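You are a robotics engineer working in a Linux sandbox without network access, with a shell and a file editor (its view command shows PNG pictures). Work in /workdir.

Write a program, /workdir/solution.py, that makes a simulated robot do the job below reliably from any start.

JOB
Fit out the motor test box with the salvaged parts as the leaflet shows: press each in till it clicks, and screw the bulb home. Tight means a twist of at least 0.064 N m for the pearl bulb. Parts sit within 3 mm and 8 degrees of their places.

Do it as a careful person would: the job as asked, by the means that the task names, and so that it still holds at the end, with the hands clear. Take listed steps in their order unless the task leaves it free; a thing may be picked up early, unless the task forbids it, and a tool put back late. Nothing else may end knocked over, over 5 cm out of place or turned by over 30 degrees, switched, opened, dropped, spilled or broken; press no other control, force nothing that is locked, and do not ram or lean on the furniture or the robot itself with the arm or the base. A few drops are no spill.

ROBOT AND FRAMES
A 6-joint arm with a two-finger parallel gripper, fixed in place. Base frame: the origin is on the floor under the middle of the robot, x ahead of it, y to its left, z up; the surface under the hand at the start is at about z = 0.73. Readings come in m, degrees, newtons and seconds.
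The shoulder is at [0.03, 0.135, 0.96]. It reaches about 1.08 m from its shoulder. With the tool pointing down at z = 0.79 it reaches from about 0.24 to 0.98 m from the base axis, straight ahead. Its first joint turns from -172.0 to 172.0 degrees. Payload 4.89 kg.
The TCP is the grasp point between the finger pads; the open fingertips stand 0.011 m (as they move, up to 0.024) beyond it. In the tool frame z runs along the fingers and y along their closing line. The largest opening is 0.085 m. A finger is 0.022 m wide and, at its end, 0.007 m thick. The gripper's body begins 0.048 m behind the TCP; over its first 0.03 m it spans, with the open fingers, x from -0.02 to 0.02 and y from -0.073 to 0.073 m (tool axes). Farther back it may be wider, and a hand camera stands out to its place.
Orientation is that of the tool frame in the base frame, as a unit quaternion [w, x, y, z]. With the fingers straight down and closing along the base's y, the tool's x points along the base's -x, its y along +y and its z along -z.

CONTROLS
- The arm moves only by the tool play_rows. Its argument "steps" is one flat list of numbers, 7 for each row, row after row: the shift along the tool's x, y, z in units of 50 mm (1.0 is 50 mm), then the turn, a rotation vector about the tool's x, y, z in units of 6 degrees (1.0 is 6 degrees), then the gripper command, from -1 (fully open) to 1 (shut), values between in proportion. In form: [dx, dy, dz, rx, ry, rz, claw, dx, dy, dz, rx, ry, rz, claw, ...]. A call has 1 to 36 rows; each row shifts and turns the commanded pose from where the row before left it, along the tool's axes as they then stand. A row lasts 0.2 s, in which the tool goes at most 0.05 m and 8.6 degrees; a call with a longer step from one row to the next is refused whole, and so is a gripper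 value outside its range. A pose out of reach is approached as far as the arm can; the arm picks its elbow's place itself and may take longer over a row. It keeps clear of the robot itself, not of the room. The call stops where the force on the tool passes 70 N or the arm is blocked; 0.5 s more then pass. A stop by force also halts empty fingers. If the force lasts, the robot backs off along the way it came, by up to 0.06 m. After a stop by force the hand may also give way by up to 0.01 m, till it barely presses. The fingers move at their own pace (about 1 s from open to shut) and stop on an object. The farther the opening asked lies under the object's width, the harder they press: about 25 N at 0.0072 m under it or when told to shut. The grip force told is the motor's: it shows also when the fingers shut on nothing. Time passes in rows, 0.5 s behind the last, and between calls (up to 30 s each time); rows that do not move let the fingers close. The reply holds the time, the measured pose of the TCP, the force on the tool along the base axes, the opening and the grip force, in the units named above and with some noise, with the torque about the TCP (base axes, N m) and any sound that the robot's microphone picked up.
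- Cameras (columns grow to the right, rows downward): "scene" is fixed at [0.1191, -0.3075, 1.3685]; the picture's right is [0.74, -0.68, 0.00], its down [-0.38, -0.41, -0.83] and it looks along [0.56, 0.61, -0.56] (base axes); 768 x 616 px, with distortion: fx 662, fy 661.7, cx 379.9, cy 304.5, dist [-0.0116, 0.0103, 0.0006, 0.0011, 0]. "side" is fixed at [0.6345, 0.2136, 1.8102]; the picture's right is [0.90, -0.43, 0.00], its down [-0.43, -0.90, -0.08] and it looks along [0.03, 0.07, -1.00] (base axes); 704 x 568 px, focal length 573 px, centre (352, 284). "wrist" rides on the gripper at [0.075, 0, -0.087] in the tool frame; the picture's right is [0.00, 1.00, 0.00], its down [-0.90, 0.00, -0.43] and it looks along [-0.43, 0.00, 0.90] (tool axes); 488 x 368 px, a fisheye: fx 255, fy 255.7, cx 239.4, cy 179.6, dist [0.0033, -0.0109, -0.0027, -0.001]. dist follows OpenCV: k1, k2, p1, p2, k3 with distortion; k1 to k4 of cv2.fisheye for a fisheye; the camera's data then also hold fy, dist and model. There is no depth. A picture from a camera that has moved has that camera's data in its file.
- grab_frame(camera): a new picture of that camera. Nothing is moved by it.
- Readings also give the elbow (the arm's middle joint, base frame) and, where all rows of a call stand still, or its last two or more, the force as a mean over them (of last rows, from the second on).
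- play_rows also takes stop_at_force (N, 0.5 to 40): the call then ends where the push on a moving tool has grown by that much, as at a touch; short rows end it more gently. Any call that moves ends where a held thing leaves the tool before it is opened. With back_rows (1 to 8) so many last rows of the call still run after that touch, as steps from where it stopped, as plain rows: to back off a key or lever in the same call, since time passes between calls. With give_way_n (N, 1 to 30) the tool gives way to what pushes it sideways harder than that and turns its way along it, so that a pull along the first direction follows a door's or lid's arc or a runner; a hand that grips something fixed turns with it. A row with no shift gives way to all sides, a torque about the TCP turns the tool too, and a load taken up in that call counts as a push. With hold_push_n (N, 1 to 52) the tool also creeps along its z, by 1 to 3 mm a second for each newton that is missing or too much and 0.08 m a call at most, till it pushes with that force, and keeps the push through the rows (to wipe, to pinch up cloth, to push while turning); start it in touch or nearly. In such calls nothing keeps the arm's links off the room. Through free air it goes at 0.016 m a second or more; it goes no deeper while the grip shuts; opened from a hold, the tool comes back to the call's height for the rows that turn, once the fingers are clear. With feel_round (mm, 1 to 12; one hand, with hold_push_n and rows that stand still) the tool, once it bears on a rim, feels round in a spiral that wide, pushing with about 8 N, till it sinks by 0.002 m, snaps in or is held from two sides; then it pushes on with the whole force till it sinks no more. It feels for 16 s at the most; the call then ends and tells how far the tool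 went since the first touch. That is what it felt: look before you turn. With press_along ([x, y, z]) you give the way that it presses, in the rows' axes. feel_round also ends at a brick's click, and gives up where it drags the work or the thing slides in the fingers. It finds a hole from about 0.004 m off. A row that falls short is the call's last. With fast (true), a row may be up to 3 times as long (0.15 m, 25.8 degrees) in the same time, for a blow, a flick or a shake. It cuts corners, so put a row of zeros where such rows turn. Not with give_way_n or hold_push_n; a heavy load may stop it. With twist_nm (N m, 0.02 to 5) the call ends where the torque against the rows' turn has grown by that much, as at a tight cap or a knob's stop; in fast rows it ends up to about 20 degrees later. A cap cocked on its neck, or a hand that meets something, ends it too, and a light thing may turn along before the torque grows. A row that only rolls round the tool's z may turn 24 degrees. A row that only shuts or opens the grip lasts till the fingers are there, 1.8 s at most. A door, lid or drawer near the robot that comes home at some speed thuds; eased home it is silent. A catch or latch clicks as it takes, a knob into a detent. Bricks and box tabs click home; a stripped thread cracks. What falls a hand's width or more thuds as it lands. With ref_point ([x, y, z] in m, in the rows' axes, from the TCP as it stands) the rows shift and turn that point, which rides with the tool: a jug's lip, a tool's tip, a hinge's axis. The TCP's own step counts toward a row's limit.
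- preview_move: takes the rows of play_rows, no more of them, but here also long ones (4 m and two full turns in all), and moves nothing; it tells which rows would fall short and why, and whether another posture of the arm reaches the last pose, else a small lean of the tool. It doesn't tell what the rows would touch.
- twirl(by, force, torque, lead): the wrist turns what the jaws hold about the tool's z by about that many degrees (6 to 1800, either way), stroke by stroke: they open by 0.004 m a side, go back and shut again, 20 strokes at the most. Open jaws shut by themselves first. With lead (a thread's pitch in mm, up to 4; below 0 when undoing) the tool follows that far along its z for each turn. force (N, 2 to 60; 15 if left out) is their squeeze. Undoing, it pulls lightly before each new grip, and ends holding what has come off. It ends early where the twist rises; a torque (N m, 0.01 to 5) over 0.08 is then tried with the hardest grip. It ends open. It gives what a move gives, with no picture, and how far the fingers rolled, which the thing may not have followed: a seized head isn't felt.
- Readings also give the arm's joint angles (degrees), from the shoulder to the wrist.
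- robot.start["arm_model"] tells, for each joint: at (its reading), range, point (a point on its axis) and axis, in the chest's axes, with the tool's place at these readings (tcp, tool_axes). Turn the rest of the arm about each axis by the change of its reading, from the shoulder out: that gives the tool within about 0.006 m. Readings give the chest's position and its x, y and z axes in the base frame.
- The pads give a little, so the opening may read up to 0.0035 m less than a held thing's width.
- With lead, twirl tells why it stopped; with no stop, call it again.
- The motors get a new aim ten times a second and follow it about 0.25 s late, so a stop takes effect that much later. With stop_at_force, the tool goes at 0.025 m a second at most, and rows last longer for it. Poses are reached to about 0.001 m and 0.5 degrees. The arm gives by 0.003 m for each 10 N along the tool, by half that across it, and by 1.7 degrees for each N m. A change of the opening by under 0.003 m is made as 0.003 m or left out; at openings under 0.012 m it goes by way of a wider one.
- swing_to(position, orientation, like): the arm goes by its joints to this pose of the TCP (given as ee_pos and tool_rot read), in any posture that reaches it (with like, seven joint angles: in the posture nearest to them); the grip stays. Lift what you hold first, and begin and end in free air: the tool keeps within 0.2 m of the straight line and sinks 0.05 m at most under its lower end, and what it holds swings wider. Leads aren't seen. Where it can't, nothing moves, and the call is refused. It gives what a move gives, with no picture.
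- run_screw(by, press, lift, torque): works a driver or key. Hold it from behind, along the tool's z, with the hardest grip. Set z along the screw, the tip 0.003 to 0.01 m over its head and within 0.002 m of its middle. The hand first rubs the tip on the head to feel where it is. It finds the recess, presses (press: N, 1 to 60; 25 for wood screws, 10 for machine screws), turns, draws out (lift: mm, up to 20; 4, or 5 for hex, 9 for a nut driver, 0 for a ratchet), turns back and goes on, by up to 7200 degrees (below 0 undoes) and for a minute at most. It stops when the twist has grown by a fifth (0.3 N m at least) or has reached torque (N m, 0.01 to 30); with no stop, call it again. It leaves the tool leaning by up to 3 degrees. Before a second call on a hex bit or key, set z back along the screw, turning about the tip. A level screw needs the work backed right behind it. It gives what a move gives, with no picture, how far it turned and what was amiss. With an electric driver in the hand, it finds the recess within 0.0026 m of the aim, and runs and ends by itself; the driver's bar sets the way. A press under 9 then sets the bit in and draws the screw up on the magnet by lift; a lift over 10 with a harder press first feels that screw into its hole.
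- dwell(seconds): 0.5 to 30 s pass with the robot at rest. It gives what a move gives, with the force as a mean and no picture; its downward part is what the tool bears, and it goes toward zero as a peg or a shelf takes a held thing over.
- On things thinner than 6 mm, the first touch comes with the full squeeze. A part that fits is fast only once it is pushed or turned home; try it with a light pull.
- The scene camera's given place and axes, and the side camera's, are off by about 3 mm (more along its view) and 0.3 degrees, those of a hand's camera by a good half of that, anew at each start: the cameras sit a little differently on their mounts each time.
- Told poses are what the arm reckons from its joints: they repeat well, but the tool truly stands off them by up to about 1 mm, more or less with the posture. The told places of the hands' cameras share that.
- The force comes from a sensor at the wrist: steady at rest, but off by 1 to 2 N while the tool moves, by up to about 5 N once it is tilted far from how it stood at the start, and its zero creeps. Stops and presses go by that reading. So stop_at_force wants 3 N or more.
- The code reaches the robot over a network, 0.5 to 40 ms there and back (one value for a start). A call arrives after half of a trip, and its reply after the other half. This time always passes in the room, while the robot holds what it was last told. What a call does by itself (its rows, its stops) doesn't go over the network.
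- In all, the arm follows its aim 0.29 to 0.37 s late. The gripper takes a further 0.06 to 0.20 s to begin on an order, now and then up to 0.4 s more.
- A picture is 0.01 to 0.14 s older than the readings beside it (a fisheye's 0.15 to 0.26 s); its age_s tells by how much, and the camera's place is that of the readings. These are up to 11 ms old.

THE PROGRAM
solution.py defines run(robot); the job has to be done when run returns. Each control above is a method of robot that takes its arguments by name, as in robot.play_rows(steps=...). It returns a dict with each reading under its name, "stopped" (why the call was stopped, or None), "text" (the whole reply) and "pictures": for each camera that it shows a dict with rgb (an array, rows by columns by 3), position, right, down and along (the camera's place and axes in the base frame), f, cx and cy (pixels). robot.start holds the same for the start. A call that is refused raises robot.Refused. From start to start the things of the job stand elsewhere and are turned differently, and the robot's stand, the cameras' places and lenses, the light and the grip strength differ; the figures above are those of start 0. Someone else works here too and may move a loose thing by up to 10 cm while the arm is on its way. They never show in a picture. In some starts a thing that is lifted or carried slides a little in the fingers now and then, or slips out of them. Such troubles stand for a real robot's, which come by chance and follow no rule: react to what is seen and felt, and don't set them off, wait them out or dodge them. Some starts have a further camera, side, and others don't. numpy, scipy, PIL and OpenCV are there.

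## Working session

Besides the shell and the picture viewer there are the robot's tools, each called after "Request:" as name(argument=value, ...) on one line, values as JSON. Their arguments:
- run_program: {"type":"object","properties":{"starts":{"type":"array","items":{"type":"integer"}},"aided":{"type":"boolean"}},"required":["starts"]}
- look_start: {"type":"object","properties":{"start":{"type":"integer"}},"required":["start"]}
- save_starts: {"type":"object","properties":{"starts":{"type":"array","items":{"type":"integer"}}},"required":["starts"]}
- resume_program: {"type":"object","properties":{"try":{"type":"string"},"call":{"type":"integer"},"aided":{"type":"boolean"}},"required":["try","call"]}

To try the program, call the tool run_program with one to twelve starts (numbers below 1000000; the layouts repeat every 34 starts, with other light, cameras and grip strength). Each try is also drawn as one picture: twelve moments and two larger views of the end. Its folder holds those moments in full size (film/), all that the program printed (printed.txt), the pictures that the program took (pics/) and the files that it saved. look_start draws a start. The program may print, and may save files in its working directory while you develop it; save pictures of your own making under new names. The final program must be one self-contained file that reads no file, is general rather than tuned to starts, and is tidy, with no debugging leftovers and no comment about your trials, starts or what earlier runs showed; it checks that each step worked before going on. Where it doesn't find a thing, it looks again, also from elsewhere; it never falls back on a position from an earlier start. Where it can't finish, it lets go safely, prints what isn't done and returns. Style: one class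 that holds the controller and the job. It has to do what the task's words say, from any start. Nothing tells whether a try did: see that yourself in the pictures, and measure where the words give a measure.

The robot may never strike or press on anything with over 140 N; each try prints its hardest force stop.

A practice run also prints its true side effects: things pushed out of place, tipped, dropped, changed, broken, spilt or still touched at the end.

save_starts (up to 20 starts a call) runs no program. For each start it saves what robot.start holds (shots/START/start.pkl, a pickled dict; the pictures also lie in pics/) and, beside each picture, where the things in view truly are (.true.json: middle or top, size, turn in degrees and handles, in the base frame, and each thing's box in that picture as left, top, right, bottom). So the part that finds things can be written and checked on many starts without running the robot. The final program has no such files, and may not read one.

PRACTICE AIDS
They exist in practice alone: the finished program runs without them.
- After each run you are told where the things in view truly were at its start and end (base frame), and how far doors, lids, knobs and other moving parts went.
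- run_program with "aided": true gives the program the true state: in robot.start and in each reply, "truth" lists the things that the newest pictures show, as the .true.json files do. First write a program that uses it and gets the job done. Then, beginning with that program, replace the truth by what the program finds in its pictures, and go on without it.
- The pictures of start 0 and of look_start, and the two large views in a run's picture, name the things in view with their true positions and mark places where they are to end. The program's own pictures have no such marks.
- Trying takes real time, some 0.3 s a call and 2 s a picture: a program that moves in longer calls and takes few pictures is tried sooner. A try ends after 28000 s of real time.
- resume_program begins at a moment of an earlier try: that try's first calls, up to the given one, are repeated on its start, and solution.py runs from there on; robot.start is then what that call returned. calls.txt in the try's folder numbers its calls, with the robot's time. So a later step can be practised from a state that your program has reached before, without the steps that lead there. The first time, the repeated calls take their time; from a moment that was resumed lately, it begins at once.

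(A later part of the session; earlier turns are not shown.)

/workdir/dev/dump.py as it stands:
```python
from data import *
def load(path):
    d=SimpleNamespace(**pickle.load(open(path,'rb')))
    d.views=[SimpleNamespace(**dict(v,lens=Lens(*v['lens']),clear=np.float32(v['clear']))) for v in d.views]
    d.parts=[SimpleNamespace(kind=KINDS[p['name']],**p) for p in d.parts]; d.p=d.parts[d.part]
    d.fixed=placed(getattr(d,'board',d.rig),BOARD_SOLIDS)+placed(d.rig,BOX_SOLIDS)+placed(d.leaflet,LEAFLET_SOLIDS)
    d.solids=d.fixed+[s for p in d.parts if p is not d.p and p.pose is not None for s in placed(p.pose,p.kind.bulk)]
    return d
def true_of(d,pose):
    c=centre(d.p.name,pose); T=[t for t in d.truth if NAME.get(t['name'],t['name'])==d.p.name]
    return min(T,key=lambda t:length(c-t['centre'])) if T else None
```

```bash
cd /workdir && cat src/50_paths.py src/60_grasps.py
```

```text
# ---------------------------------------------------------------- paths and viewpoints

ROW_SHIFT, ROW_TURN = 0.045, 8.0
ARM_RADIUS = 0.066
CORNERS = {form: skin(Solid(frame(), np.ones(3), form), 2) for form in ("box", "rod", "ball")}


def corners_of(solids):
    return np.vstack([carry(solid.pose, CORNERS[solid.form] * solid.half) for solid in solids])


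def clearance(tools, opening, solids, load=None, limit=0.03):
    """Least gap between the solids and the hand, the arm or the load's points, for each tool pose."""
    fingers, rest = hand_points(round(opening / MM))
    fine = fingers if load is None else np.vstack([fingers, load])
    balls = arm_pose(arm_joints(tools))[1]
    return np.min([gaps(carry(tools, fine), solids, limit).min(1),
                   gaps(carry(inverse(tools), corners_of(solids)), hand_solids(round(opening / MM)), limit).min(1),
                   gaps(carry(tools, rest), solids, limit + 0.002).min(1) - 0.002,
                   gaps(balls, solids, limit + ARM_RADIUS).min(1) - ARM_RADIUS], 0)


def straight(start, goal, shift=ROW_SHIFT):
    """Evenly spaced poses on the straight line to the goal."""
    way, turn = goal[:3, 3] - start[:3, 3], turn_of(inverse(start) @ goal)
    count = int(max(length(way) / shift, length(turn) / ROW_TURN)) + 1
    shares = np.arange(1, count + 1)[:, None] / count
    return frame(shares * way) @ start @ frame(turn=shares * turn)


def by_joints(start, goal, pace=1.0):
    """Poses to the goal with all joints turning evenly, spaced by a share of the longest row."""
    first, last = arm_joints(start), arm_joints(goal)
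    shares = np.linspace(0, 1, 41)
    dense = arm_pose(first + shares[:, None] * (last - first))[0]
    rows = np.maximum(length(np.diff(dense[:, :3, 3], axis=0)) / ROW_SHIFT,
                      angle_between(dense[:-1], dense[1:]) / ROW_TURN)
    progress = np.r_[0, np.cumsum(rows + 1e-9)] / pace
    shares = np.interp(np.linspace(0, progress[-1], int(progress[-1]) + 2)[1:], progress, shares)
    return arm_pose(first + shares[:, None] * (last - first))[0]


def travel_time(start, goals):
    turns = np.degrees(np.abs(arm_joints(goals)[..., 5] - arm_joints(start)[..., 5]))
    return 0.2 * np.maximum(length(goals[..., :3, 3] - start[..., :3, 3]) / ROW_SHIFT,
                            np.maximum(angle_between(start, goals), turns - 30) / ROW_TURN)


def raised(tool, height, inward=0.0):
    """The pose lifted to a height and drawn towards the robot, as far as the reach demands."""
    tool = shifted(tool, UP * max(height - tool[2, 3], 0))
    home = unit((SHOULDER - tool[:3, 3]) * (1, 1, 0))
    choices = shifted(tool, np.outer(inward + np.arange(0, 0.2, 0.005), home))
    return choices[(arm_joints(choices)[:, 2] > np.radians(12)).argmax()]


def route(start, goal, opening, solids, load):
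    """Stations of the lowest roomy way to the goal, or else of the freest one; None if all are blocked."""
    room = min(0.016, clearance(np.array([start, goal]), opening, solids, load).min() - 0.002)
    base = min(start[2, 3], goal[2, 3])
    best, best_gap = None, min(room, 0.004)
    for back, inward, rise in product((0, 0.05), (0, 0.1), (0, 0.03, 0.06, 0.09, 0.12, 0.16, 0.22)):
        first, last = start @ frame(-back * UP), goal @ frame(-back * UP)
        stations = [start]
        for pose in (first, raised(first, base + rise), raised(first, base + rise, inward),
                     raised(last, base + rise, inward), raised(last, base + rise), last, goal):
            if not np.allclose(pose, stations[-1], atol=1e-5):
                stations.append(pose)
        way = np.vstack([[start]] + [by_joints(*leg, 0.4) for leg in zip(stations, stations[1:])])
        gap = clearance(way, opening, solids, load).min()
        if gap > room:
            return stations[1:]
        if gap > best_gap:
            best, best_gap = stations[1:], gap
    return best


def viewpoints(target):
    """Tool poses from which the hand camera has the target in the open part of its picture."""
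    turns = (about("z", np.arange(0, 360, 22.5))[:, None] @ about("y", [-42, -32, -18, 0, 15]) @ DOWN)
    rays = unit(np.array([(0, -0.35, 1), (0, 0, 1), (0, 0.25, 1), (0.45, -0.15, 1), (-0.45, -0.15, 1)]))
    spots = carry(CAMERA_MOUNT, np.vstack([rays * far for far in (0.12, 0.15, 0.19, 0.25)]))
    return (frame(target) @ turns.reshape(-1, 1, 4, 4) @ frame(-spots)).reshape(-1, 4, 4)


def share_in_sight(points, eyes, solids):
    """Share of the points that is in sight from each of the eyes."""
    return np.mean([cast(solids, point, unit(eyes - point))[0] > length(eyes - point) for point in points], 0)


# ---------------------------------------------------------------- grasps

HOVER = 0.04
LEAST_GAP = 0.001
FINGER_PLAY = 0.006
MOST_LEAN = 70


def rounded_skin(solid, spacing):
    """Points spread over a solid's surface, with its edges rounded off."""
    points = skin(solid._replace(pose=frame()), spacing)
    core = np.clip(points, solid.rounding - solid.half, solid.half - solid.rounding)
    if solid.form != "box":
        core[:, :2] = unit(points[:, :2]) * np.minimum(length(points[:, :2]), solid.half[0] - solid.rounding)[:, None]
    return carry(solid.pose, core + unit(points - core) * solid.rounding)


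def pad_contacts(points, tips):
    """For pads that come along y with their tips at the given (x, z): the y at which each one stops, and
    the middle and the radius of the patch that it touches."""
    points = points[points[:, 1] > points[:, 1].max() - 0.0045]
    aside, beyond = np.abs(points[:, 0] - tips[:, :1]), points[:, 2] - tips[:, 1:]
    stop = np.where((aside < PAD_WIDTH / 2 + 0.002) & (beyond < 0.002), points[:, 1], 0).max(1)
    touch = ((aside < PAD_WIDTH / 2 - 0.001) & (beyond < -0.001) & (beyond > -PAD_LENGTH)
             & (points[:, 1] > stop[:, None] - 0.0003))
    count = touch.sum(1) + 1e-9
    middle = touch @ points / count[:, None]
    spread = np.sqrt(np.abs(touch @ length(points) ** 2 / count - length(middle) ** 2))
    return stop, middle, spread * (count > 5)


@lru_cache(maxsize=2)
def grasps_of(name):
    """All ways to hold a part: the tool in the part's frame, the width, and how good each is for carrying
    and for pressing the part in."""
    kind, rows = KINDS[name], []
    surface = np.vstack([rounded_skin(solid, 0.0013) for solid in kind.bulk])
    tips = lattice(np.arange(-15, 16, 2.5), np.arange(-6, 23, 2)) * MM
    sides = [(frame(), about("z", np.arange(0, 360, 15 if kind.round else 180)))]
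    if not kind.round:
        sides.append((about("z", 90), about("z", [0, 180])))
    if not kind.screws:
        sides += [(about("x", way), about("z", [0])) for way in (-90, 90)]
    for (side, copies), lean in product(sides, np.arange(-180, 180, 7.5)):
        centred = frame(kind.middle) @ side @ DOWN @ about("y", lean)
        points = carry(inverse(centred), surface)
        (left, left_at, left_spread), (right, right_at, right_spread) = (
            pad_contacts(points * (1, way, 1), tips) for way in (1, -1))
        width, spread = left + right, np.minimum(left_spread, right_spread)
        contact = (left_at + right_at * (1, -1, 1)) / 2
        held_at = carry(centred, contact)
        carrying = (np.tanh(spread / 0.005) - 8 * length(contact[:, ::2] - tips + (0, 0.012))
                    - 8 * length(held_at - kind.middle) - 0.3 * abs(centred[2, 1]))
        pressing = carrying + 50 * spread - 50 * length(held_at[:, :2]) - 8 * held_at[:, 2]
        tools = centred @ frame(np.column_stack([tips[:, 0], (left - right) / 2, tips[:, 1] - tip_reach(width)]))
        good = ((spread > 0.002) & (length((left_at - right_at)[:, ::2]) < 0.002)
                & (tips[:, 1] - points[:, 2].min() < 0.05))
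        rows += [(copy @ tools[good], width[good], carrying[good], pressing[good]) for copy in copies]
    tools, width, carrying, pressing = map(np.concatenate, zip(*rows))
    return SimpleNamespace(tools=np.float32(tools), width=np.round(width, 3), carrying=carrying, pressing=pressing)


def above(tools, height):
    """The poses moved upwards, but at right angles to the closing line, so that the fingers slide off a part."""
    closing = tools[..., :3, 1]
    return shifted(tools, height * unit(UP - closing * closing[..., 2:]))


def tightness(gap):
    return np.where(gap > LEAST_GAP, 0.8 * np.exp(-np.abs(gap) / 0.0015), np.inf)


def station(name, pose, solids, role="table", among=True):
    """A pose of a part, with a first and hopeful rating of each grasp there."""
    grasps = grasps_of(name)
    lean = np.degrees(np.arccos(np.clip(-grasps.tools[:, :3, 2] @ pose[2, :3], -1, 1)))
    gap, stretch = np.zeros((2, len(lean)))
    some = np.flatnonzero(among & (lean < MOST_LEAN) & (np.abs(grasps.tools[:, :3, 1] @ pose[2, :3]) < 0.75))
    tools = pose @ grasps.tools[some]
    stretch[some] = np.maximum(1 - np.degrees(arm_joints(tools)[:, 2]) / 32, 0)
    gap[some] = reachable(tools) * 0.008
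    for pieces, margin in ((slice(0, 2), 0), (slice(-3, None), 0.003)):
        for width in np.unique(grasps.width[gap > LEAST_GAP]):
            some = (gap > LEAST_GAP) & (grasps.width == width)
            corners = corners_of(hand_solids(round(width / MM))[pieces])
            gap[some] = np.minimum(gap[some], gaps(carry(pose @ grasps.tools[some], corners), solids, 0.012).min(1) - margin)
    cost = 0.1 * lean / 45 + 0.1 * (lean / 45) ** 3 + 0.6 * stretch
    return SimpleNamespace(name=name, pose=pose, solids=solids, role=role, cost=np.float32(cost),
                           ease=np.float32(-cost - tightness(gap)), checked=gap <= LEAST_GAP)


def check_grasps(place, numbers):
    """Rate some grasps at a station in full: hand and arm, shut and open, and on the way in and out."""
    grasps = grasps_of(place.name)
    numbers = numbers[~place.checked[numbers]]
    place.checked[numbers] = True
    for width in np.unique(grasps.width[numbers]):
        for play, height in ((FINGER_PLAY, 0), (0, 0), (FINGER_PLAY, 0.015), (FINGER_PLAY, HOVER)):
            some = numbers[(grasps.width[numbers] == width) & np.isfinite(place.ease[numbers])]
            if len(some):
                tools = above(place.pose @ grasps.tools[some], height)
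                gap = clearance(tools, width + play, place.solids, limit=0.008) * reachable(tools)
                place.ease[some] = np.minimum(place.ease[some], -place.cost[some] - tightness(gap))


def transfer(source, target):
    """The best grasp that takes a part from one station to another, or None."""
    grasps = grasps_of(source.name)
    while True:
        worth = (grasps.pressing if target.role == "socket" else grasps.carrying) + source.ease + target.ease
        best = worth.argmax()
        if not np.isfinite(worth[best]):
            return None
        if source.checked[best] and target.checked[best]:
            return SimpleNamespace(worth=worth[best], grasp=grasps.tools[best], width=grasps.width[best],
                                   source=source, target=target)
        numbers = np.flatnonzero(np.isfinite(worth) & ~(source.checked & target.checked))
        numbers = numbers[np.argsort(-worth[numbers])[:40]]
        check_grasps(source, numbers)
        check_grasps(target, numbers[np.isfinite(source.ease[numbers])])


def best_transfer(source, targets):
    return max(filter(None, (transfer(source, target) for target in targets)),
               key=lambda move: move.worth, default=None)


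def socket_poses(name):
    """The poses of a part that is home in each of its sockets; for the bulb, where its thread begins."""
    if KINDS[name].screws:
        return [frame(np.array([*LAMP_SOCKET, LAMP_SOCKET_TOP - 14]) * MM)]
    return [frame((x * MM, y * MM, SOCKET_TOP * MM - PIN_LENGTH)) for kind, x, y, _ in SOCKETS if kind == name]


def holder_poses(name):
    """The poses of a part that stands in each of its holders on the board."""
    foot = 12 if KINDS[name].screws else 14
    return [frame(np.array([x, y, foot]) * MM, (0, 0, turn)) for kind, x, y, _, _, turn in HOLDERS if kind == name]


def resting_poses(kind, step=60):
    """The ways in which a part rests firmly on a flat top."""
    if kind.round:
        turns = about("x", 90 - 14 * kind.screws) @ about("z", [0] if kind.screws else np.arange(0, 360, step))
    elif kind.label:
        turns = np.vstack([[frame()], about("x", 90) @ about("z", [0, 90, 180, 270])])
    else:
        side, end = (98, 103) if len(kind.body) > 1 else (90, 90)
        turns = np.vstack([about("x", [-side, side]), about("y", [-end, end])])
    poses = turns @ frame(-kind.middle)
    return shifted(poses, -np.outer(carry(poses, kind.points)[..., 2].min(1), UP))


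def free_spots(board, solids):
    """A few roomy places on the table round the board."""
    spots = carry(board, np.vstack([lattice([-0.225], np.arange(-0.36, 0.37, 0.06), [0]),
                                  lattice(np.arange(-0.14, 0.1, 0.06), [0.4], [0])]))
    room = gaps(spots + 0.02 * UP, [solid for solid in solids if solid.half.max() < 0.3], 0.14)
    worth = np.where(room > 0.05, room - 0.4 * np.abs(length(spots - SHOULDER) - 0.66), -np.inf)
    chosen = []
    while len(chosen) < 3 and np.isfinite(worth.max()):
        chosen.append(spots[worth.argmax()])
        worth[length(spots - chosen[-1]) < 0.15] = -np.inf
    return chosen


def table_moves(source, board):
    """Moves that lay a part down on the table, where it is easier to take."""
    rests = resting_poses(KINDS[source.name])
    rests = rests[np.argsort(-rests[:, 2, :3] @ source.pose[2, :3])]
    for spot, rest, spin in product(free_spots(board, source.solids), rests, (180, 135, 225, 90, 270, 45, 315, 0)):
        heading = np.degrees(np.arctan2(spot[1], spot[0]) - np.arctan2(rest[1, 2], rest[0, 2]))
        pose = frame(spot, (0, 0, heading + spin)) @ rest
        yield from filter(None, [transfer(source, station(source.name, pose, source.solids, among=np.isfinite(source.ease)))])


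def source_station(name, pose, solids):
    """The station at which a part can be taken, if need be by fingers that turn it a little as they shut; or None."""
    middle = middle_of(KINDS[name], pose)
    axes = np.vstack([pose[:3, :3].T, -pose[:3, :3].T])
    for turn in np.vstack([(0, 0, 0), 13 * axes, 26 * axes]):
        source = station(name, frame(middle, turn) @ shifted(pose, -middle), solids)
        if transfer(source, source):
            return source
    return None


def plan_move(name, pose, socket, board, solids, direct):
    """The next move of a part: into its socket, or to a place from which it gets there better; or None."""
    kind = KINDS[name]
    source = source_station(name, pose, solids)
    if source is None:
        return None
    spins = range(0, 360, 360 if kind.label else 45 if kind.screws else 180)
    goals = [station(name, socket @ about("z", spin), solids, "socket") for spin in spins]
    best = best_transfer(source, goals) if direct and np.allclose(source.pose, pose) else None
    enough, moves = -0.5, table_moves(source, board)
    while not (best and best.worth > enough) and (move := next(moves, None)):
        onward = best_transfer(station(name, move.target.pose, solids), goals)
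        move.worth = min(move.worth, onward.worth) - 0.4 if onward else move.worth - 3 - tilt_of(move.target.pose) / 90
        best = move if best is None or move.worth > best.worth else best
        enough -= 0.07
    return best
```

```bash
cd /workdir && cat src/70_control.py
```

```text
# ---------------------------------------------------------------- controller and job

FEEL_FORCE, PRESS_FORCE = 8, 28
THREAD_PITCH = 3.6
SNUG_TWIST, TIGHT_TWIST = 0.075, 0.12
WORK_AREA = [(0.1, 0.17), (0.1, 0.36), (-0.13, 0.33), (-0.13, 0.11), (-0.13, -0.11), (-0.13, -0.33),
             (0.1, -0.36), (0.1, -0.17), (0.1, 0)]
OUTSKIRTS = [(0, -0.42), *((-0.27, y) for y in (-0.4, -0.25, -0.1, 0.05, 0.2, 0.35, 0.5)), (-0.1, 0.5), (0.1, 0.5)]


class BoxFitter:
    """Drives the robot and does the job. A step that does not work out raises RuntimeError."""

    def __init__(self, robot):
        self.robot = robot
        self.mount = CAMERA_MOUNT
        self.box = self.board = self.leaflet = self.held = None
        self.parts, self.views, self.hand_masks = [], [], {}
        self.claw = -1.0
        self.troubled = self.box_in_doubt = self.clicked = False
        self.read(robot.start)
        self.aim = self.tool

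    # ------------------------------------------------------------ moving

    def read(self, reply):
        self.tool = frame(reply["ee_pos"])
        self.tool[:3, :3] = Rotation.from_quat(np.roll(reply["tool_rot"], -1)).as_matrix()
        self.opening, self.force, self.torque = reply["opening"], reply["ft_force"], reply["ft_torque"]
        self.clicked |= "snap" in str(reply.get("heard"))
        return reply

    def is_at(self, pose, slack=1.0):
        return length(self.tool[:3, 3] - pose[:3, 3]) < 0.0013 * slack and angle_between(self.tool, pose) < slack

    def play(self, poses, **options):
        """Run the tool through the poses, a row for each; returns why it stopped early, or None."""
        for first in range(0, len(poses), 36):
            steps = []
            for pose in poses[first:first + 36]:
                step, self.aim = inverse(self.aim) @ pose, pose
                steps += [*(step[:3, 3] / 0.05).tolist(), *(turn_of(step) / 6).tolist(), self.claw]
            stopped = self.read(self.robot.play_rows(steps=steps, **options))["stopped"]
            if stopped:
                break
        drift = inverse(self.aim) @ self.tool
        share = 0.25 if self.is_at(self.aim) and not stopped else 1
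        self.aim = self.aim @ frame(share * drift[:3, 3], share * turn_of(drift))
        return stopped

    def slide(self, goal, shift=0.02, **options):
        """Move in a straight line."""
        return self.play([*straight(self.aim, goal, shift), goal], **options)

    def travel(self, goal):
        """Move to the goal by a way that keeps clear of everything known."""
        load = None if self.held is None else carry(self.held.grip, self.held.kind.points)
        stations = route(self.aim, goal, self.opening, self.obstacles(self.held), load)
        if stations is None:
            raise RuntimeError("there is no free way")
        poses = [self.aim]
        for station in stations:
            poses += [*by_joints(poses[-1], station), station]
        stopped = self.play(poses[1:] + [goal])
        if not stopped and not self.is_at(goal):
            stopped = self.slide(goal, stop_at_force=10)
        if self.held:
            self.check_hold()
        if stopped or not self.is_at(goal, 3):
            raise RuntimeError(f"the arm did not arrive ({stopped})")

    def set_opening(self, opening):
        self.claw = float(np.clip(1 - 2 * opening / FULL_OPENING, -1, 1))
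        self.play([self.aim])

    def shape_hand(self, opening):
        """Change the opening of the empty hand, high enough for the fingers to touch nothing."""
        if abs(opening - self.opening) < 0.001:
            return
        choices = np.array([raised(self.aim, self.aim[2, 3] + rise) for rise in np.arange(0, 0.15, 0.02)])
        room = np.min([clearance(choices, between, self.obstacles(), limit=0.01)
                       for between in np.linspace(self.opening, opening, 5)], 0)
        lowest = (room > room.max() - 0.001).argmax()
        if lowest:
            self.travel(choices[lowest])
        self.set_opening(opening)

    def obstacles(self, *apart):
        """All known solids, apart from those of the given parts."""
        solids = placed(self.board, BOARD_SOLIDS) + placed(self.box, BOX_SOLIDS) + placed(self.leaflet, LEAFLET_SOLIDS)
        for part in self.parts:
            if part.pose is not None and not any(part is other for other in apart):
                solids += placed(part.pose, part.kind.bulk)
        return solids

    # ------------------------------------------------------------ looking

    def look(self):
        """Take a picture with the hand camera and keep it."""
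        picture = self.robot.grab_frame(camera="wrist")["pictures"]["wrist"]
        lens, opening = lens_of(picture), round(self.opening / MM)
        if opening not in self.hand_masks:
            rays = fisheye_rays(lens)
            hand = cast(hand_solids(opening)[:13], self.mount[:3, 3], rays @ self.mount[:3, :3].T)[1]
            hidden = grow(hand >= 0, 2) | grow(hand >= 2, 5) | (rays[..., 2] < np.cos(0.96))
            self.hand_masks[opening] = 1 - hidden.astype(np.float32)
        view = SimpleNamespace(rgb=picture["rgb"], lens=lens, tool=self.tool,
                               pose=self.tool @ self.mount, clear=self.hand_masks[opening])
        view.balance = white_balance(view, self.obstacles(self.held))
        self.views.append(view)
        return view

    def look_from(self, tool):
        """Look from the nearest free pose above the given one or nearer to the robot."""
        choices = np.array([raised(tool, tool[2, 3] + rise, inward)
                            for inward, rise in product((0, 0.02, 0.05, 0.1), (0, 0.03, 0.06))])
        free = reachable(choices) & (clearance(choices, self.opening, self.obstacles()) > 0.025)
        if free.any():
            self.travel(choices[free.argmax()])
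            self.look()

    def look_at(self, points, screens):
        """Look at points past the screens, from close by and from another side than before."""
        target = points.mean(0)
        tools = viewpoints(target)
        tools = tools[reachable(tools)]
        eyes = (tools @ self.mount)[:, :3, 3]
        apart = np.ones(len(tools))
        for view in self.views:
            apart = np.minimum(apart, length(unit(eyes - target) - unit(view.pose[:3, 3] - target)) / 0.85)
        worth = share_in_sight(points, eyes, screens) * (0.1 + apart) * (0.15 / length(eyes - target)) ** 0.6
        order = np.argsort(-worth / (1 + 0.08 * travel_time(self.aim, tools)))
        order = order[worth[order] > 0.05]
        solids = self.obstacles() + [Solid(frame(target), np.full(3, 0.03), "ball")]
        for first in range(0, len(order), 60):
            batch = tools[order[first:first + 60]]
            free = clearance(batch, self.opening, solids) > 0.014
            if free.any():
                self.travel(batch[free.argmax()])
                self.look()
                return

    def look_at_box(self):
        self.views = []
        for yaw, lean, y, far in ((0, 0, 0, 0.3), (-80, 22, -0.06, 0.22), (0, -20, 0, 0.22), (80, 22, 0.06, 0.22)):
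            spot = carry(CAMERA_MOUNT, np.array([(0, -0.1 * far, far)]))[0]
            self.look_from(self.box @ frame((-0.01, y, SOCKET_TOP * MM), (0, 0, yaw))
                           @ about("y", lean) @ DOWN @ frame(-spot))

    def sweep(self, places):
        """Look down on the table from places over the board's frame."""
        for x, y in places:
            self.look_from(self.board @ frame((x, y, 0.2)) @ DOWN)

    def measure_box(self, mount_stiffness):
        """Take over the box's pose and the camera's mount that fit the views, if any do."""
        screens = [solid for part in self.parts if part.pose is not None for solid in placed(part.pose, part.kind.body)]
        for reach, view in product((0.02, 0.12), self.views[:3]):
            _, box = search_box(view, self.box, reach, np.arange(-300 * reach, 300 * reach + 1, 2), 0.003)
            _, box = search_box(view, box, 0.006, np.arange(-2, 2.1, 0.5), 0.0015)
            box, mount, misfit = calibrate(self.views, box, self.mount, mount_stiffness, screens)
            if misfit < 0.5 and len(self.views) > 2:
                break
        else:
            return False
        self.box, self.mount, self.hand_masks = box, mount, {}
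        for view in self.views:
            view.pose = view.tool @ mount
        for part in self.parts:
            part.pose = box @ part.socket if part.done else part.pose
        return True

    def find_box(self):
        """Find box and leaflet from afar, then measure them, and the camera's mount, from close by."""
        pictures = self.robot.start["pictures"]
        for swing in (0, -25, 50):
            if swing:
                self.slide(about("z", swing) @ self.aim, ROW_SHIFT)
                pictures = {name: self.robot.grab_frame(camera=name)["pictures"][name] for name in pictures}
            views = [fixed_view(picture) for picture in pictures.values()]
            found = [search_box(view, frame((0.55, 0.15, TABLE_HEIGHT)), 0.7, np.arange(-180, 180, 6), 0.006)
                     for view in views]
            best = np.argmax([quality for quality, _ in found])
            quality, self.box = search_box(views[best], found[best][1], 0.02, np.arange(-4, 5), 0.003)
            if quality > 0.65:
                self.board = self.box
                self.leaflet = search_leaflet(views, self.box @ frame((0.2, 0, 0)), (7, 25, 5), 0.01)
                self.look_at_box()
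                if self.measure_box(1):
                    break
        else:
            raise RuntimeError("the test box was not found")
        self.board = self.box
        self.sweep(WORK_AREA)
        self.measure_box(1)
        self.board = self.box
        for reach, step in (((6, 6, 4), 0.004), ((4, 4, 4), 0.001)):
            self.leaflet = search_leaflet(self.views, self.leaflet, reach, step)
```

```bash
cd /workdir && cat src/80_job.py; cat build.py; cat dev/h_log.py dev/h_drop.py dev/t33.py
```

```text
    def spot_missing(self, least_quality, false_places=()):
        """Search the views for the parts whose places are not known."""
        missing = [part for part in self.parts if part.pose is None]
        for name, fit in survey([part.name for part in missing], self.views, self.board, self.obstacles(), false_places):
            if fit.quality > least_quality:
                next(part for part in missing if part.name == name and part.pose is None).pose = fit.pose

    def measure(self, part):
        """Look at a part from several sides and fit its pose; None if it is not near its last place."""
        kind, solids, pose, fit = part.kind, self.obstacles(part), part.pose, None
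        self.views = []
        for count in range(1, 7):
            if fit and fit.quality > GOOD_FIT:
                self.look_at(carry(pose, kind.telltales), solids + placed(pose, kind.body))
            else:
                self.look_at(middle_of(kind, pose) + lattice((-0.01, 0.01), (-0.01, 0.01), [0]), solids)
            if count < 3 or len(self.views) < 2:
                continue
            fit = locate(kind, self.views, middle_of(kind, pose), solids, pose, 40)
            if not fit or fit.quality < POOR_FIT:
                return None
            for stand in self.board @ holder_poses(part.name):
                if kind.round and length(fit.pose[:3, 3] - stand[:3, 3]) < 0.003 and tilt_of(fit.pose) < 4:
                    fit.pose, fit.lead = shifted(stand, fit.pose[:3, 3] - stand[:3, 3]), np.inf
            pose = fit.pose
            if fit.quality > SURE_FIT and (fit.lead > SURE_LEAD or self.in_socket(part, pose)):
                break
        return fit if fit and fit.quality > GOOD_FIT else None

    def inspect(self, part):
        """Find out how a part lies now, searching for it if it has gone; tells whether its turn is certain."""
        self.shape_hand(FULL_OPENING)
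        false_places = []
        for _ in range(4):
            if part.pose is None and self.views:
                self.spot_missing(GOOD_FIT)
            if part.pose is None:
                self.look_at_box()
                self.sweep(WORK_AREA)
                self.spot_missing(GOOD_FIT, false_places)
            if part.pose is None:
                self.sweep(OUTSKIRTS)
                self.spot_missing(POOR_FIT, false_places)
            if part.pose is None:
                break
            fit = self.measure(part)
            if fit:
                part.pose = fit.pose
                return fit.lead > SURE_LEAD
            false_places.append(middle_of(part.kind, part.pose))
            part.pose = None
        self.views = []
        raise RuntimeError("it was not found")

    def lies_there(self, part):
        """Check with one picture that a part is where it is thought to be."""
        fit = glance(part.kind, self.look(), part.pose, self.obstacles(part))
        return fit.quality > POOR_FIT and fit.shift < 0.003

    def in_socket(self, part, pose):
        """Whether a part in this pose stands in its socket, home or not."""
        offset = inverse(self.box @ part.socket) @ pose
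        return length(offset[:2, 3]) < 0.006 and -0.009 < offset[2, 3] < 0.009 and tilt_of(offset) < 15

    # ------------------------------------------------------------ handling

    def roomy_opening(self, tool, width, solids):
        """The widest opening, up to a comfortable one, with which the fingers pass in and out at a pose."""
        openings = np.minimum(width + FINGER_PLAY + np.array([0.014, 0.01, 0.006, 0.003, 0]), FULL_OPENING)
        way = np.array([above(tool, height) for height in (0, 0.01, 0.02, HOVER)])
        room = np.array([clearance(way, opening, solids, limit=0.003).min() for opening in openings])
        return openings[(room > room.max() - 0.0007).argmax()]

    def pick_up(self, part, move):
        grasp = move.source.pose @ move.grasp
        self.shape_hand(self.roomy_opening(grasp, move.width, self.obstacles(part)))
        self.travel(above(grasp, HOVER))
        if not self.lies_there(part):
            raise RuntimeError("it has moved")
        self.slide(grasp, stop_at_force=6)
        if not self.is_at(grasp, 2):
            raise RuntimeError("the fingers met something")
        part.grip = inverse(self.tool) @ move.source.pose
        self.set_opening(move.width - 0.006 if part.kind.screws else 0)
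        if abs(self.opening - move.width) > 0.003:
            self.set_opening(max(self.opening, move.width) + FINGER_PLAY)
            raise RuntimeError("the fingers did not get hold of it")
        self.held, part.width = part, self.opening
        if self.slide(shifted(self.aim, HOVER * UP), stop_at_force=15):
            self.check_hold()
            self.let_go()
            raise RuntimeError("it did not come up freely")

    def check_hold(self):
        if self.opening < self.held.width - 0.003:
            self.play([self.aim] * 5)
        if self.opening < max(self.held.width - 0.003 if self.held.kind.screws else 0, 0.0008):
            self.held.pose, self.held, self.views = None, None, []
            raise RuntimeError("it slipped out of the fingers")

    def check_grip(self, least_slide):
        """Look how the held part sits between the fingers, and take a slide into account."""
        self.check_hold()
        part, view = self.held, self.look()
        fit = glance_in_hand(part.kind, view, self.tool @ part.grip, self.opening, self.obstacles(part))
        if fit.quality < HELD_FIT or abs(self.opening - part.width) > 0.003:
            raise RuntimeError("it has turned between the fingers")
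        if fit.shift > least_slide:
            part.grip = inverse(self.tool) @ fit.pose

    def tool_for(self, pose, height=0.0):
        """The tool pose that puts the held part at a height over a pose."""
        return shifted(pose, height * UP) @ inverse(self.held.grip)

    def let_go(self):
        part, self.held = self.held, None
        part.pose = self.tool @ part.grip
        self.set_opening(self.roomy_opening(self.aim, max(self.opening, part.width), self.obstacles(part)))
        self.slide(above(self.aim, HOVER))

    def lay_down(self, pose):
        self.travel(self.tool_for(pose, HOVER))
        self.slide(self.tool_for(pose, -0.001), 0.004, stop_at_force=4)
        self.check_hold()
        self.let_go()

    def put_aside(self):
        """Set the held part down on the table, lying if the grip allows it."""
        kind, solids = self.held.kind, self.obstacles(self.held)
        rests = np.vstack([resting_poses(kind, 15), [frame()]])
        poses = (frame(free_spots(self.board, solids))[:, None, None] @ about("z", np.arange(0, 360, 30))[:, None]
                 @ rests).reshape(-1, 4, 4)
        tools = self.tool_for(poses)
        room = clearance(tools, self.opening + FINGER_PLAY, solids, limit=0.001) * 1000
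        self.lay_down(poses[np.argmax(99 * reachable(tools) + room - tools[:, 2, 2] - poses[:, 2, 2])])

    def push(self, force, **options):
        """Press straight down."""
        self.play([self.aim] * 10, hold_push_n=force, press_along=(-self.aim[2, :3]).tolist(), **options)

    def twist_about(self, pose):
        """The torque on the hand about the vertical through a pose."""
        return (self.torque + np.cross(self.tool[:3, 3] - pose[:3, 3], self.force))[2]

    def pins_are_in(self, pose):
        return (self.tool @ self.held.grip)[2, 3] - pose[2, 3] < 0.005

    def press_onto(self, pose, force, **options):
        """Set the held part's pins on the socket and press; returns how the socket twists the part."""
        self.slide(self.tool_for(pose, PIN_LENGTH + 0.01), stop_at_force=15)
        free = self.twist_about(pose)
        self.slide(self.tool_for(pose, PIN_LENGTH + 0.001), stop_at_force=5)
        self.check_hold()
        self.push(force, **options)
        return self.twist_about(pose) - free

    def feel_turn(self, pose):
        """Turn the held part the way that the socket's lead-in twists it; tells whether its pins dropped in."""
        step = 0
        for _ in range(4):
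            twist = self.press_onto(pose, FEEL_FORCE)
            if self.pins_are_in(pose) or abs(twist) < 0.035:
                break
            step = -step / 2 if step * twist < 0 else 4 * np.sign(twist)
            self.held.grip = self.held.grip @ about("z", -step)
        return self.pins_are_in(pose)

    def plug_in(self, pose):
        """Press the held part into its socket."""
        part = self.held
        self.travel(self.tool_for(pose, HOVER))
        self.check_grip(0.003)
        self.box_in_doubt, self.clicked = True, False
        for attempt, reach in enumerate((3, 3, 5)):
            if (part.kind.round or attempt) and self.feel_turn(pose):
                self.push(PRESS_FORCE)
            else:
                self.press_onto(pose, PRESS_FORCE, feel_round=reach)
            sunk = self.pins_are_in(pose)
            if not self.clicked:
                self.check_grip(0.001)
            if self.clicked or (sunk and self.pins_are_in(pose)):
                self.let_go()
                part.pose = pose
                part.done = self.clicked and self.lies_there(part)
                self.box_in_doubt = not part.done
                return
        raise RuntimeError("it did not go into its socket")

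    def straight_over(self, part, height, opening):
        """The pose, fingers down, with the most room at a height on the axis of a part's socket."""
        tools = self.box @ part.socket @ frame(height * UP) @ about("z", np.arange(0, 360, 15)) @ DOWN
        room = clearance(tools, opening, self.obstacles(part), limit=0.008) * reachable(tools)
        return tools[np.argmax(room / MM - np.abs(arm_joints(tools)[:, 5]))]

    def press_home(self, part):
        """Press a part that stands in its socket home with the fingertips."""
        self.shape_hand(0)
        seated = self.straight_over(part, part.kind.points[:, 2].max() + tip_reach(0), 0)
        self.travel(shifted(seated, HOVER * UP))
        self.clicked = False
        self.slide(seated, 0.004, stop_at_force=4)
        self.push(PRESS_FORCE)
        home = self.clicked or abs(self.tool[2, 3] - seated[2, 3]) < 0.0015
        self.slide(shifted(self.aim, HOVER * UP))
        self.shape_hand(FULL_OPENING)
        part.pose = self.box @ part.socket
        part.done = home and self.lies_there(part)

    def set_bulb(self, pose):
        """Stand the held bulb in its socket."""
        self.travel(self.tool_for(pose, HOVER))
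        self.check_grip(0.003)
        self.slide(self.tool_for(pose, 0.025))
        self.slide(self.tool_for(pose, -0.002), 0.004, stop_at_force=4)
        if not self.in_socket(self.held, self.tool @ self.held.grip):
            self.push(6, feel_round=4)
        self.check_hold()
        if not self.in_socket(self.held, self.tool @ self.held.grip):
            self.box_in_doubt = True
            raise RuntimeError("it did not go into its socket")
        self.let_go()

    def screw_home(self, part):
        """Turn the bulb that stands in its socket until it is tight."""
        globe, start = part.kind.body[0], self.box @ part.socket
        width = 2 * globe.half[0]
        self.shape_hand(width + 0.014)
        grasp = self.straight_over(part, (part.pose @ globe.pose)[2, 3] - start[2, 3] - 0.008 + tip_reach(width), self.opening)
        self.travel(shifted(grasp, HOVER * UP))
        if self.slide(grasp, stop_at_force=6):
            raise RuntimeError("the fingers met something")
        for torque in (SNUG_TWIST, TIGHT_TWIST):
            reply = self.read(self.robot.twirl(by=1440, force=15, torque=torque, lead=THREAD_PITCH))
        self.aim = self.tool
        self.set_opening(width + 0.024)
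        self.slide(shifted(self.aim, HOVER * UP))
        part.pose = shifted(start, -THREAD_LENGTH * UP)
        part.done = "torque" in str(reply["stopped"]) and self.lies_there(part)

    # ------------------------------------------------------------ the job

    def plan(self, part, direct):
        return plan_move(part.name, part.pose, self.box @ part.socket, self.board, self.obstacles(part), direct)

    def clear_way(self, part):
        """Lay aside the nearest loose part that keeps the fingers from the given one."""
        others = [other for other in self.parts if other is not part and other.pose is not None and not other.done]
        others.sort(key=lambda other: length(middle_of(other.kind, other.pose) - middle_of(part.kind, part.pose)))
        for count, other in enumerate(others[:3], 1):
            if source_station(part.name, part.pose, self.obstacles(part, *others[:count])):
                self.inspect(other)
                move = self.plan(other, False)
                if move:
                    self.pick_up(other, move)
                    self.lay_down(move.target.pose)
                    return
        raise RuntimeError("the fingers cannot get at it")

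    def advance(self, part):
        """Take one step with a part: to a better place, into its socket, or home."""
        if self.box_in_doubt:
            self.shape_hand(FULL_OPENING)
            self.look_at_box()
            self.measure_box(100)
            self.box_in_doubt = False
        certain = self.inspect(part)
        if self.in_socket(part, part.pose):
            (self.screw_home if part.kind.screws else self.press_home)(part)
        elif move := self.plan(part, certain):
            self.pick_up(part, move)
            put = self.lay_down if move.target.role == "table" else self.set_bulb if part.kind.screws else self.plug_in
            put(move.target.pose)
        else:
            self.clear_way(part)

    def recover(self):
        """Get the hand clear and empty."""
        self.aim = self.tool
        stuck = self.slide(raised(self.aim, min(self.aim[2, 3] + HOVER, TABLE_HEIGHT + 0.2)), stop_at_force=15)
        if self.held:
            self.check_hold()
            (self.let_go if stuck else self.put_aside)()

    def fit(self, part):
        for _ in range(12):
            try:
                if self.troubled:
                    self.recover()
                self.troubled = False
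                self.advance(part)
            except (RuntimeError, self.robot.Refused) as trouble:
                print(f"{part.name}: {trouble}")
                self.troubled = True
            if part.done:
                return

    def run(self):
        self.find_box()
        self.parts = [SimpleNamespace(name=name, kind=kind, socket=socket, pose=None, done=False)
                      for name, kind in KINDS.items() for socket in socket_poses(name)]
        self.spot_missing(POOR_FIT)
        for part in self.parts:
            self.fit(part)
        self.travel(raised(self.aim, TABLE_HEIGHT + 0.25, 0.05))
        print("not done:", [part.name for part in self.parts if not part.done])


def run(robot):
    cv2.setNumThreads(1)
    BoxFitter(robot).run()
import glob,sys
s=''.join(open(f).read() for f in sorted(glob.glob('/workdir/src/*.py')))
for f in sys.argv[1:]: s+='\n\n'+open(f).read()
open('/workdir/solution.py','w').write(s); compile(s,'solution.py','exec'); print(len(s.splitlines()),'lines')
import pickle,time,traceback,resource,builtins
np.set_printoptions(precision=1,suppress=True,linewidth=200)
_NAME={'porcelain fuse':'fuse','red jumper link':'jumper link','green pilot light':'pilot light','pearl bulb':'bulb'}
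_H={'jumper link':36,'fuse':40.6,'blue relay':38,'black relay':40,'pilot light':46,'yellow capacitor':56,'grey capacitor':68,'bulb':71.5}
_CAP=[1500]
class _Spy:
    def __init__(s,r): s.r=r; s.start=r.start; s.Refused=r.Refused; s.n=0; s.t=0; s.truth=[]; s.last={}; s.pics=0
    def __getattr__(s,name):
        def call(**k):
            if s.t>_CAP[0]: raise SystemError("time cap")
            rep=getattr(s.r,name)(**k); s.n+=1; s.t=rep.get('time',s.t)
            if name=='grab_frame': s.truth=rep.get('truth',[]); s.pics+=1
            else:
                s.last=rep
                if rep.get('heard') or 'hold_push_n' in k or name=='twirl' or rep['stopped']:
                    _log('     ',name,{a:b for a,b in k.items() if a not in('steps','press_along')},(rep['stopped'] or '')[:70],*[(a[-11:],rep[a]) for a in('heard','the tool went since the first touch','mean force','opening','fingers rolled') if a in rep])
            return rep
        return call
def _log(*a):
    with open('log.txt','a') as f: builtins.print('[%d %.0f p%d]'%(_R.n,_R.t,_R.pics),*a,file=f)
def print(*a): builtins.print(*a); _log('!!',*a)
def _true(part,pose):
    if pose is None: return None
    c=carry(pose,np.array([[0,0,_H[part.name]/2000]]))[0]
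    T=[t for t in _R.truth if _NAME.get(t['name'],t['name'])==part.name]
    return min(T,key=lambda t:length(c-t['centre'])) if T else None
def _err(part,pose):
    t=_true(part,pose)
    if t is None: return ''
    c=carry(pose,np.array([[0,0,_H[part.name]/2000]]))[0]; yaw=np.degrees(np.arctan2(-pose[1,1],-pose[0,1])); m=360 if part.kind.label else 180
    return 'ERR %s tilt %.0f/%d yaw %.0f'%((t['centre']-c)*1000,tilt_of(pose),t['tilt'],(t['yaw']-yaw+m/2)%m-m/2)
def _plain(v): return dict(rgb=v.rgb,lens=tuple(v.lens),tool=v.tool,pose=v.pose,clear=v.clear>0,balance=v.balance)
def _state(f): return dict(rig=f.box,board=f.board,leaflet=f.leaflet,mount=f.mount,aim=f.aim,tool=f.tool,claw=f.claw,opening=f.opening,parts=[{k:v for k,v in vars(p).items() if k!='kind'} for p in f.parts],held=[p is f.held for p in f.parts],truth=_R.truth,n=_R.n)
def _dump(f,tag,part,views,**k):
    pickle.dump(dict(_state(f),views=[_plain(v) for v in views],part=[p is part for p in f.parts].index(True),**k),open('%s_%03d.pkl'%(tag,_R.n),'wb'))
def _wrap(name,after=None,before=None):
    orig=getattr(BoxFitter,name)
    def w(self,*a,**k):
        b=before(self,*a) if before else None
        r=orig(self,*a,**k)
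        if after: after(self,r,*a)
        return r
    setattr(BoxFitter,name,w)
def _rigpos(f,p): return (inverse(f.box)@p)[:3,3]*1000
_glance=glance; _G=[None]
_gh=glance_in_hand
def glance_in_hand(*a,**k): _G[0]=_gh(*a,**k); _log('  in hand q%.2f shift %.1f'%(_G[0].quality,_G[0].shift*1000),_err(_F[0].held,a[2]),_err(_F[0].held,_G[0].pose) if _G[0].shift>.003 else ''); _dump(_F[0],'hand',_F[0].held,[a[1]],grip0=_F[0].held.grip); return _G[0]
_F=[None]
_wrap('__init__',lambda f,r,*a:_F.__setitem__(0,f))
_wrap('measure_box',lambda f,r,*a:_log('  box',r,(inverse(f.board)@f.box)[:3,3]*1000,'%.2f'%turn_of(inverse(f.board)@f.box)[2]))
def glance(*a,**k): _G[0]=_glance(*a,**k); return _G[0]
_wrap('advance',before=lambda f,p:(_log('==',p.name),_dump(f,'adv',p,[])))
_wrap('measure',lambda f,r,p:(_log('  measure',len(f.views),'views',r and 'q%.2f lead %.0f at %s %s'%(r.quality,r.lead,_rigpos(f,r.pose),_err(p,r.pose) or 'tilt %.0f'%tilt_of(r.pose))),len(f.views)==3 and r or _dump(f,'meas',p,f.views)))
_wrap('lies_there',lambda f,r,p:(_log('  lies_there',r,'q%.2f shift %.1f'%(_G[0].quality,_G[0].shift*1000),_err(p,p.pose)),_dump(f,'lies',p,f.views[-1:])))
_wrap('pick_up',before=lambda f,p,m:_log('  pick -> %s worth %.2f width %.0f lean %.0f,%.0f'%(m.target.role,m.worth,m.width*1000,180-tilt_of(p.pose@m.grasp),180-tilt_of(m.target.pose@m.grasp))))
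_wrap('sweep',before=lambda f,*a:_log('  sweep'))
_wrap('spot_missing',lambda f,r,*a:_log('  missing after survey',[p.name for p in f.parts if p.pose is None]),lambda f,*a:_dump(f,'surv',next(p for p in f.parts if p.pose is None),f.views))
for _n in('press_home','screw_home','put_aside','clear_way'): _wrap(_n,before=lambda f,*a,_n=_n:_log('  '+_n))
def run(robot):
    global _R
    cv2.setNumThreads(1); _R=_Spy(robot); t0=time.time()
    try: BoxFitter(_R).run()
    except Exception: print(traceback.format_exc()[-900:])
    print('sim %.0f real %.0f cpu %.0f mem %d'%(_R.t,time.time()-t0,time.process_time(),resource.getrusage(0).ru_maxrss/1024)); builtins.print(' '*1500)
def restore(robot,path):
    global _R
    cv2.setNumThreads(1); _R=_Spy(robot); d=pickle.load(open(path,'rb')); _R.n=d['n']
    _R.start=robot.dwell(seconds=.5); _R.n+=1; f=BoxFitter(_R)
    f.box=d['rig']
    for k in('leaflet','mount','aim','claw'): setattr(f,k,d[k])
    f.board=d.get('board',d['rig'])
    f.parts=[SimpleNamespace(kind=KINDS[p['name']],**p) for p in d['parts']]
    f.held=f.parts[d['held'].index(True)] if any(d['held']) else None
    return f,f.parts[d['part']]
import random
_CAP[0]=2200
_play=BoxFitter.play; _dropped=set(); _rng=random.Random()
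def _dplay(self,poses,**o):
    p=self.held
    if p and not o and len(poses)>8 and id(p) not in _dropped and not p.kind.screws:
        _dropped.add(id(p))
        if _rng.random()<.45:
            k=int(len(poses)*_rng.uniform(.35,1))-3; k=max(k,1)
            _play(self,poses[:k]); c=self.claw
            _log('  DROP at',_rigpos(self,self.tool@p.grip))
            self.claw=1-2*(self.opening+.02)/FULL_OPENING; _play(self,poses[k:k+2]); self.slide(shifted(self.aim,.03*UP)); self.claw=c; _play(self,[self.aim])
            return 'dropped'
    return _play(self,poses,**o)
BoxFitter.play=_dplay
_plan=BoxFitter.plan; _laid=[]
def _dplan(self,part,direct):
    if part.kind.screws and not _laid: _laid.append(1); direct=False
    return _plan(self,part,direct)
BoxFitter.plan=_dplan
from dump import *
from multiprocessing import Pool
def one(f):
    d=load(f); k=d.p.kind
    if len(d.views)<9 or sum(p.pose is None for p in d.parts)>1: return
    T=[t for t in d.truth if NAME.get(t['name'],t['name'])==d.p.name and all(p.pose is None or length(centre(p.name,p.pose)-t['centre'])>.005 for p in d.parts)]
    if not T: return
    t=T[0]; c=np.array(t['centre']); at=(inverse(d.rig)@frame(c))[:3,3]*1000
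    pts,votes=colour_votes(d.views,d.board,d.solids); B=blobs(pts,votes[k.colour],.028)
    i=np.argmin([length(b-c) for b,_ in B]) if B else -1
    fit=locate(k,d.views,B[i][0] if B and length(B[i][0]-c)<.03 else c,d.solids,None,15)
    s='%s %s at %s blob#%d off %.0f %s | q%.2f err %.1f tilt %.0f/%d lead %.0f'%(f[9:-4],d.p.name[:5],at.round(),i,length(B[i][0]-c)*1000 if B else -1,np.round([b[1] for b in B],2),fit.quality,length(centre(d.p.name,fit.pose)-c)*1000,tilt(fit.pose),t['tilt'],fit.lead)
    ps=patches_round(k,d.views,c,d.solids)[:4]
    return s,np.hstack([show(p,placed(fit.pose,k.bulk),ev=e,k=1,cut=40) for p in ps for e in(None,k.colour)]) if len(ps)==4 else None,fit.quality
if __name__=='__main__':
    F=[]
    for r in sorted(glob.glob('runs/017_*')):
        last=None
        for f in sorted(glob.glob(r+'/surv_*.pkl'),key=lambda f:int(f.split('_')[-1][:-4]))[1:12]:
            d=pickle.load(open(f,'rb'))
            if len(d['views'])>8 and d['part']!=last and (len(sys.argv)<2 or d['parts'][d['part']]['name'] in sys.argv[1:]): F.append(f); last=d['part']
    R=[r for r in Pool(2).map(one,F,1) if r]
    print('\n'.join(r[0] for r in R)); cv2.imwrite('pics/a.png',np.vstack([r[1] for r in sorted(R,key=lambda r:r[2])[:7] if r[1] is not None]))
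```

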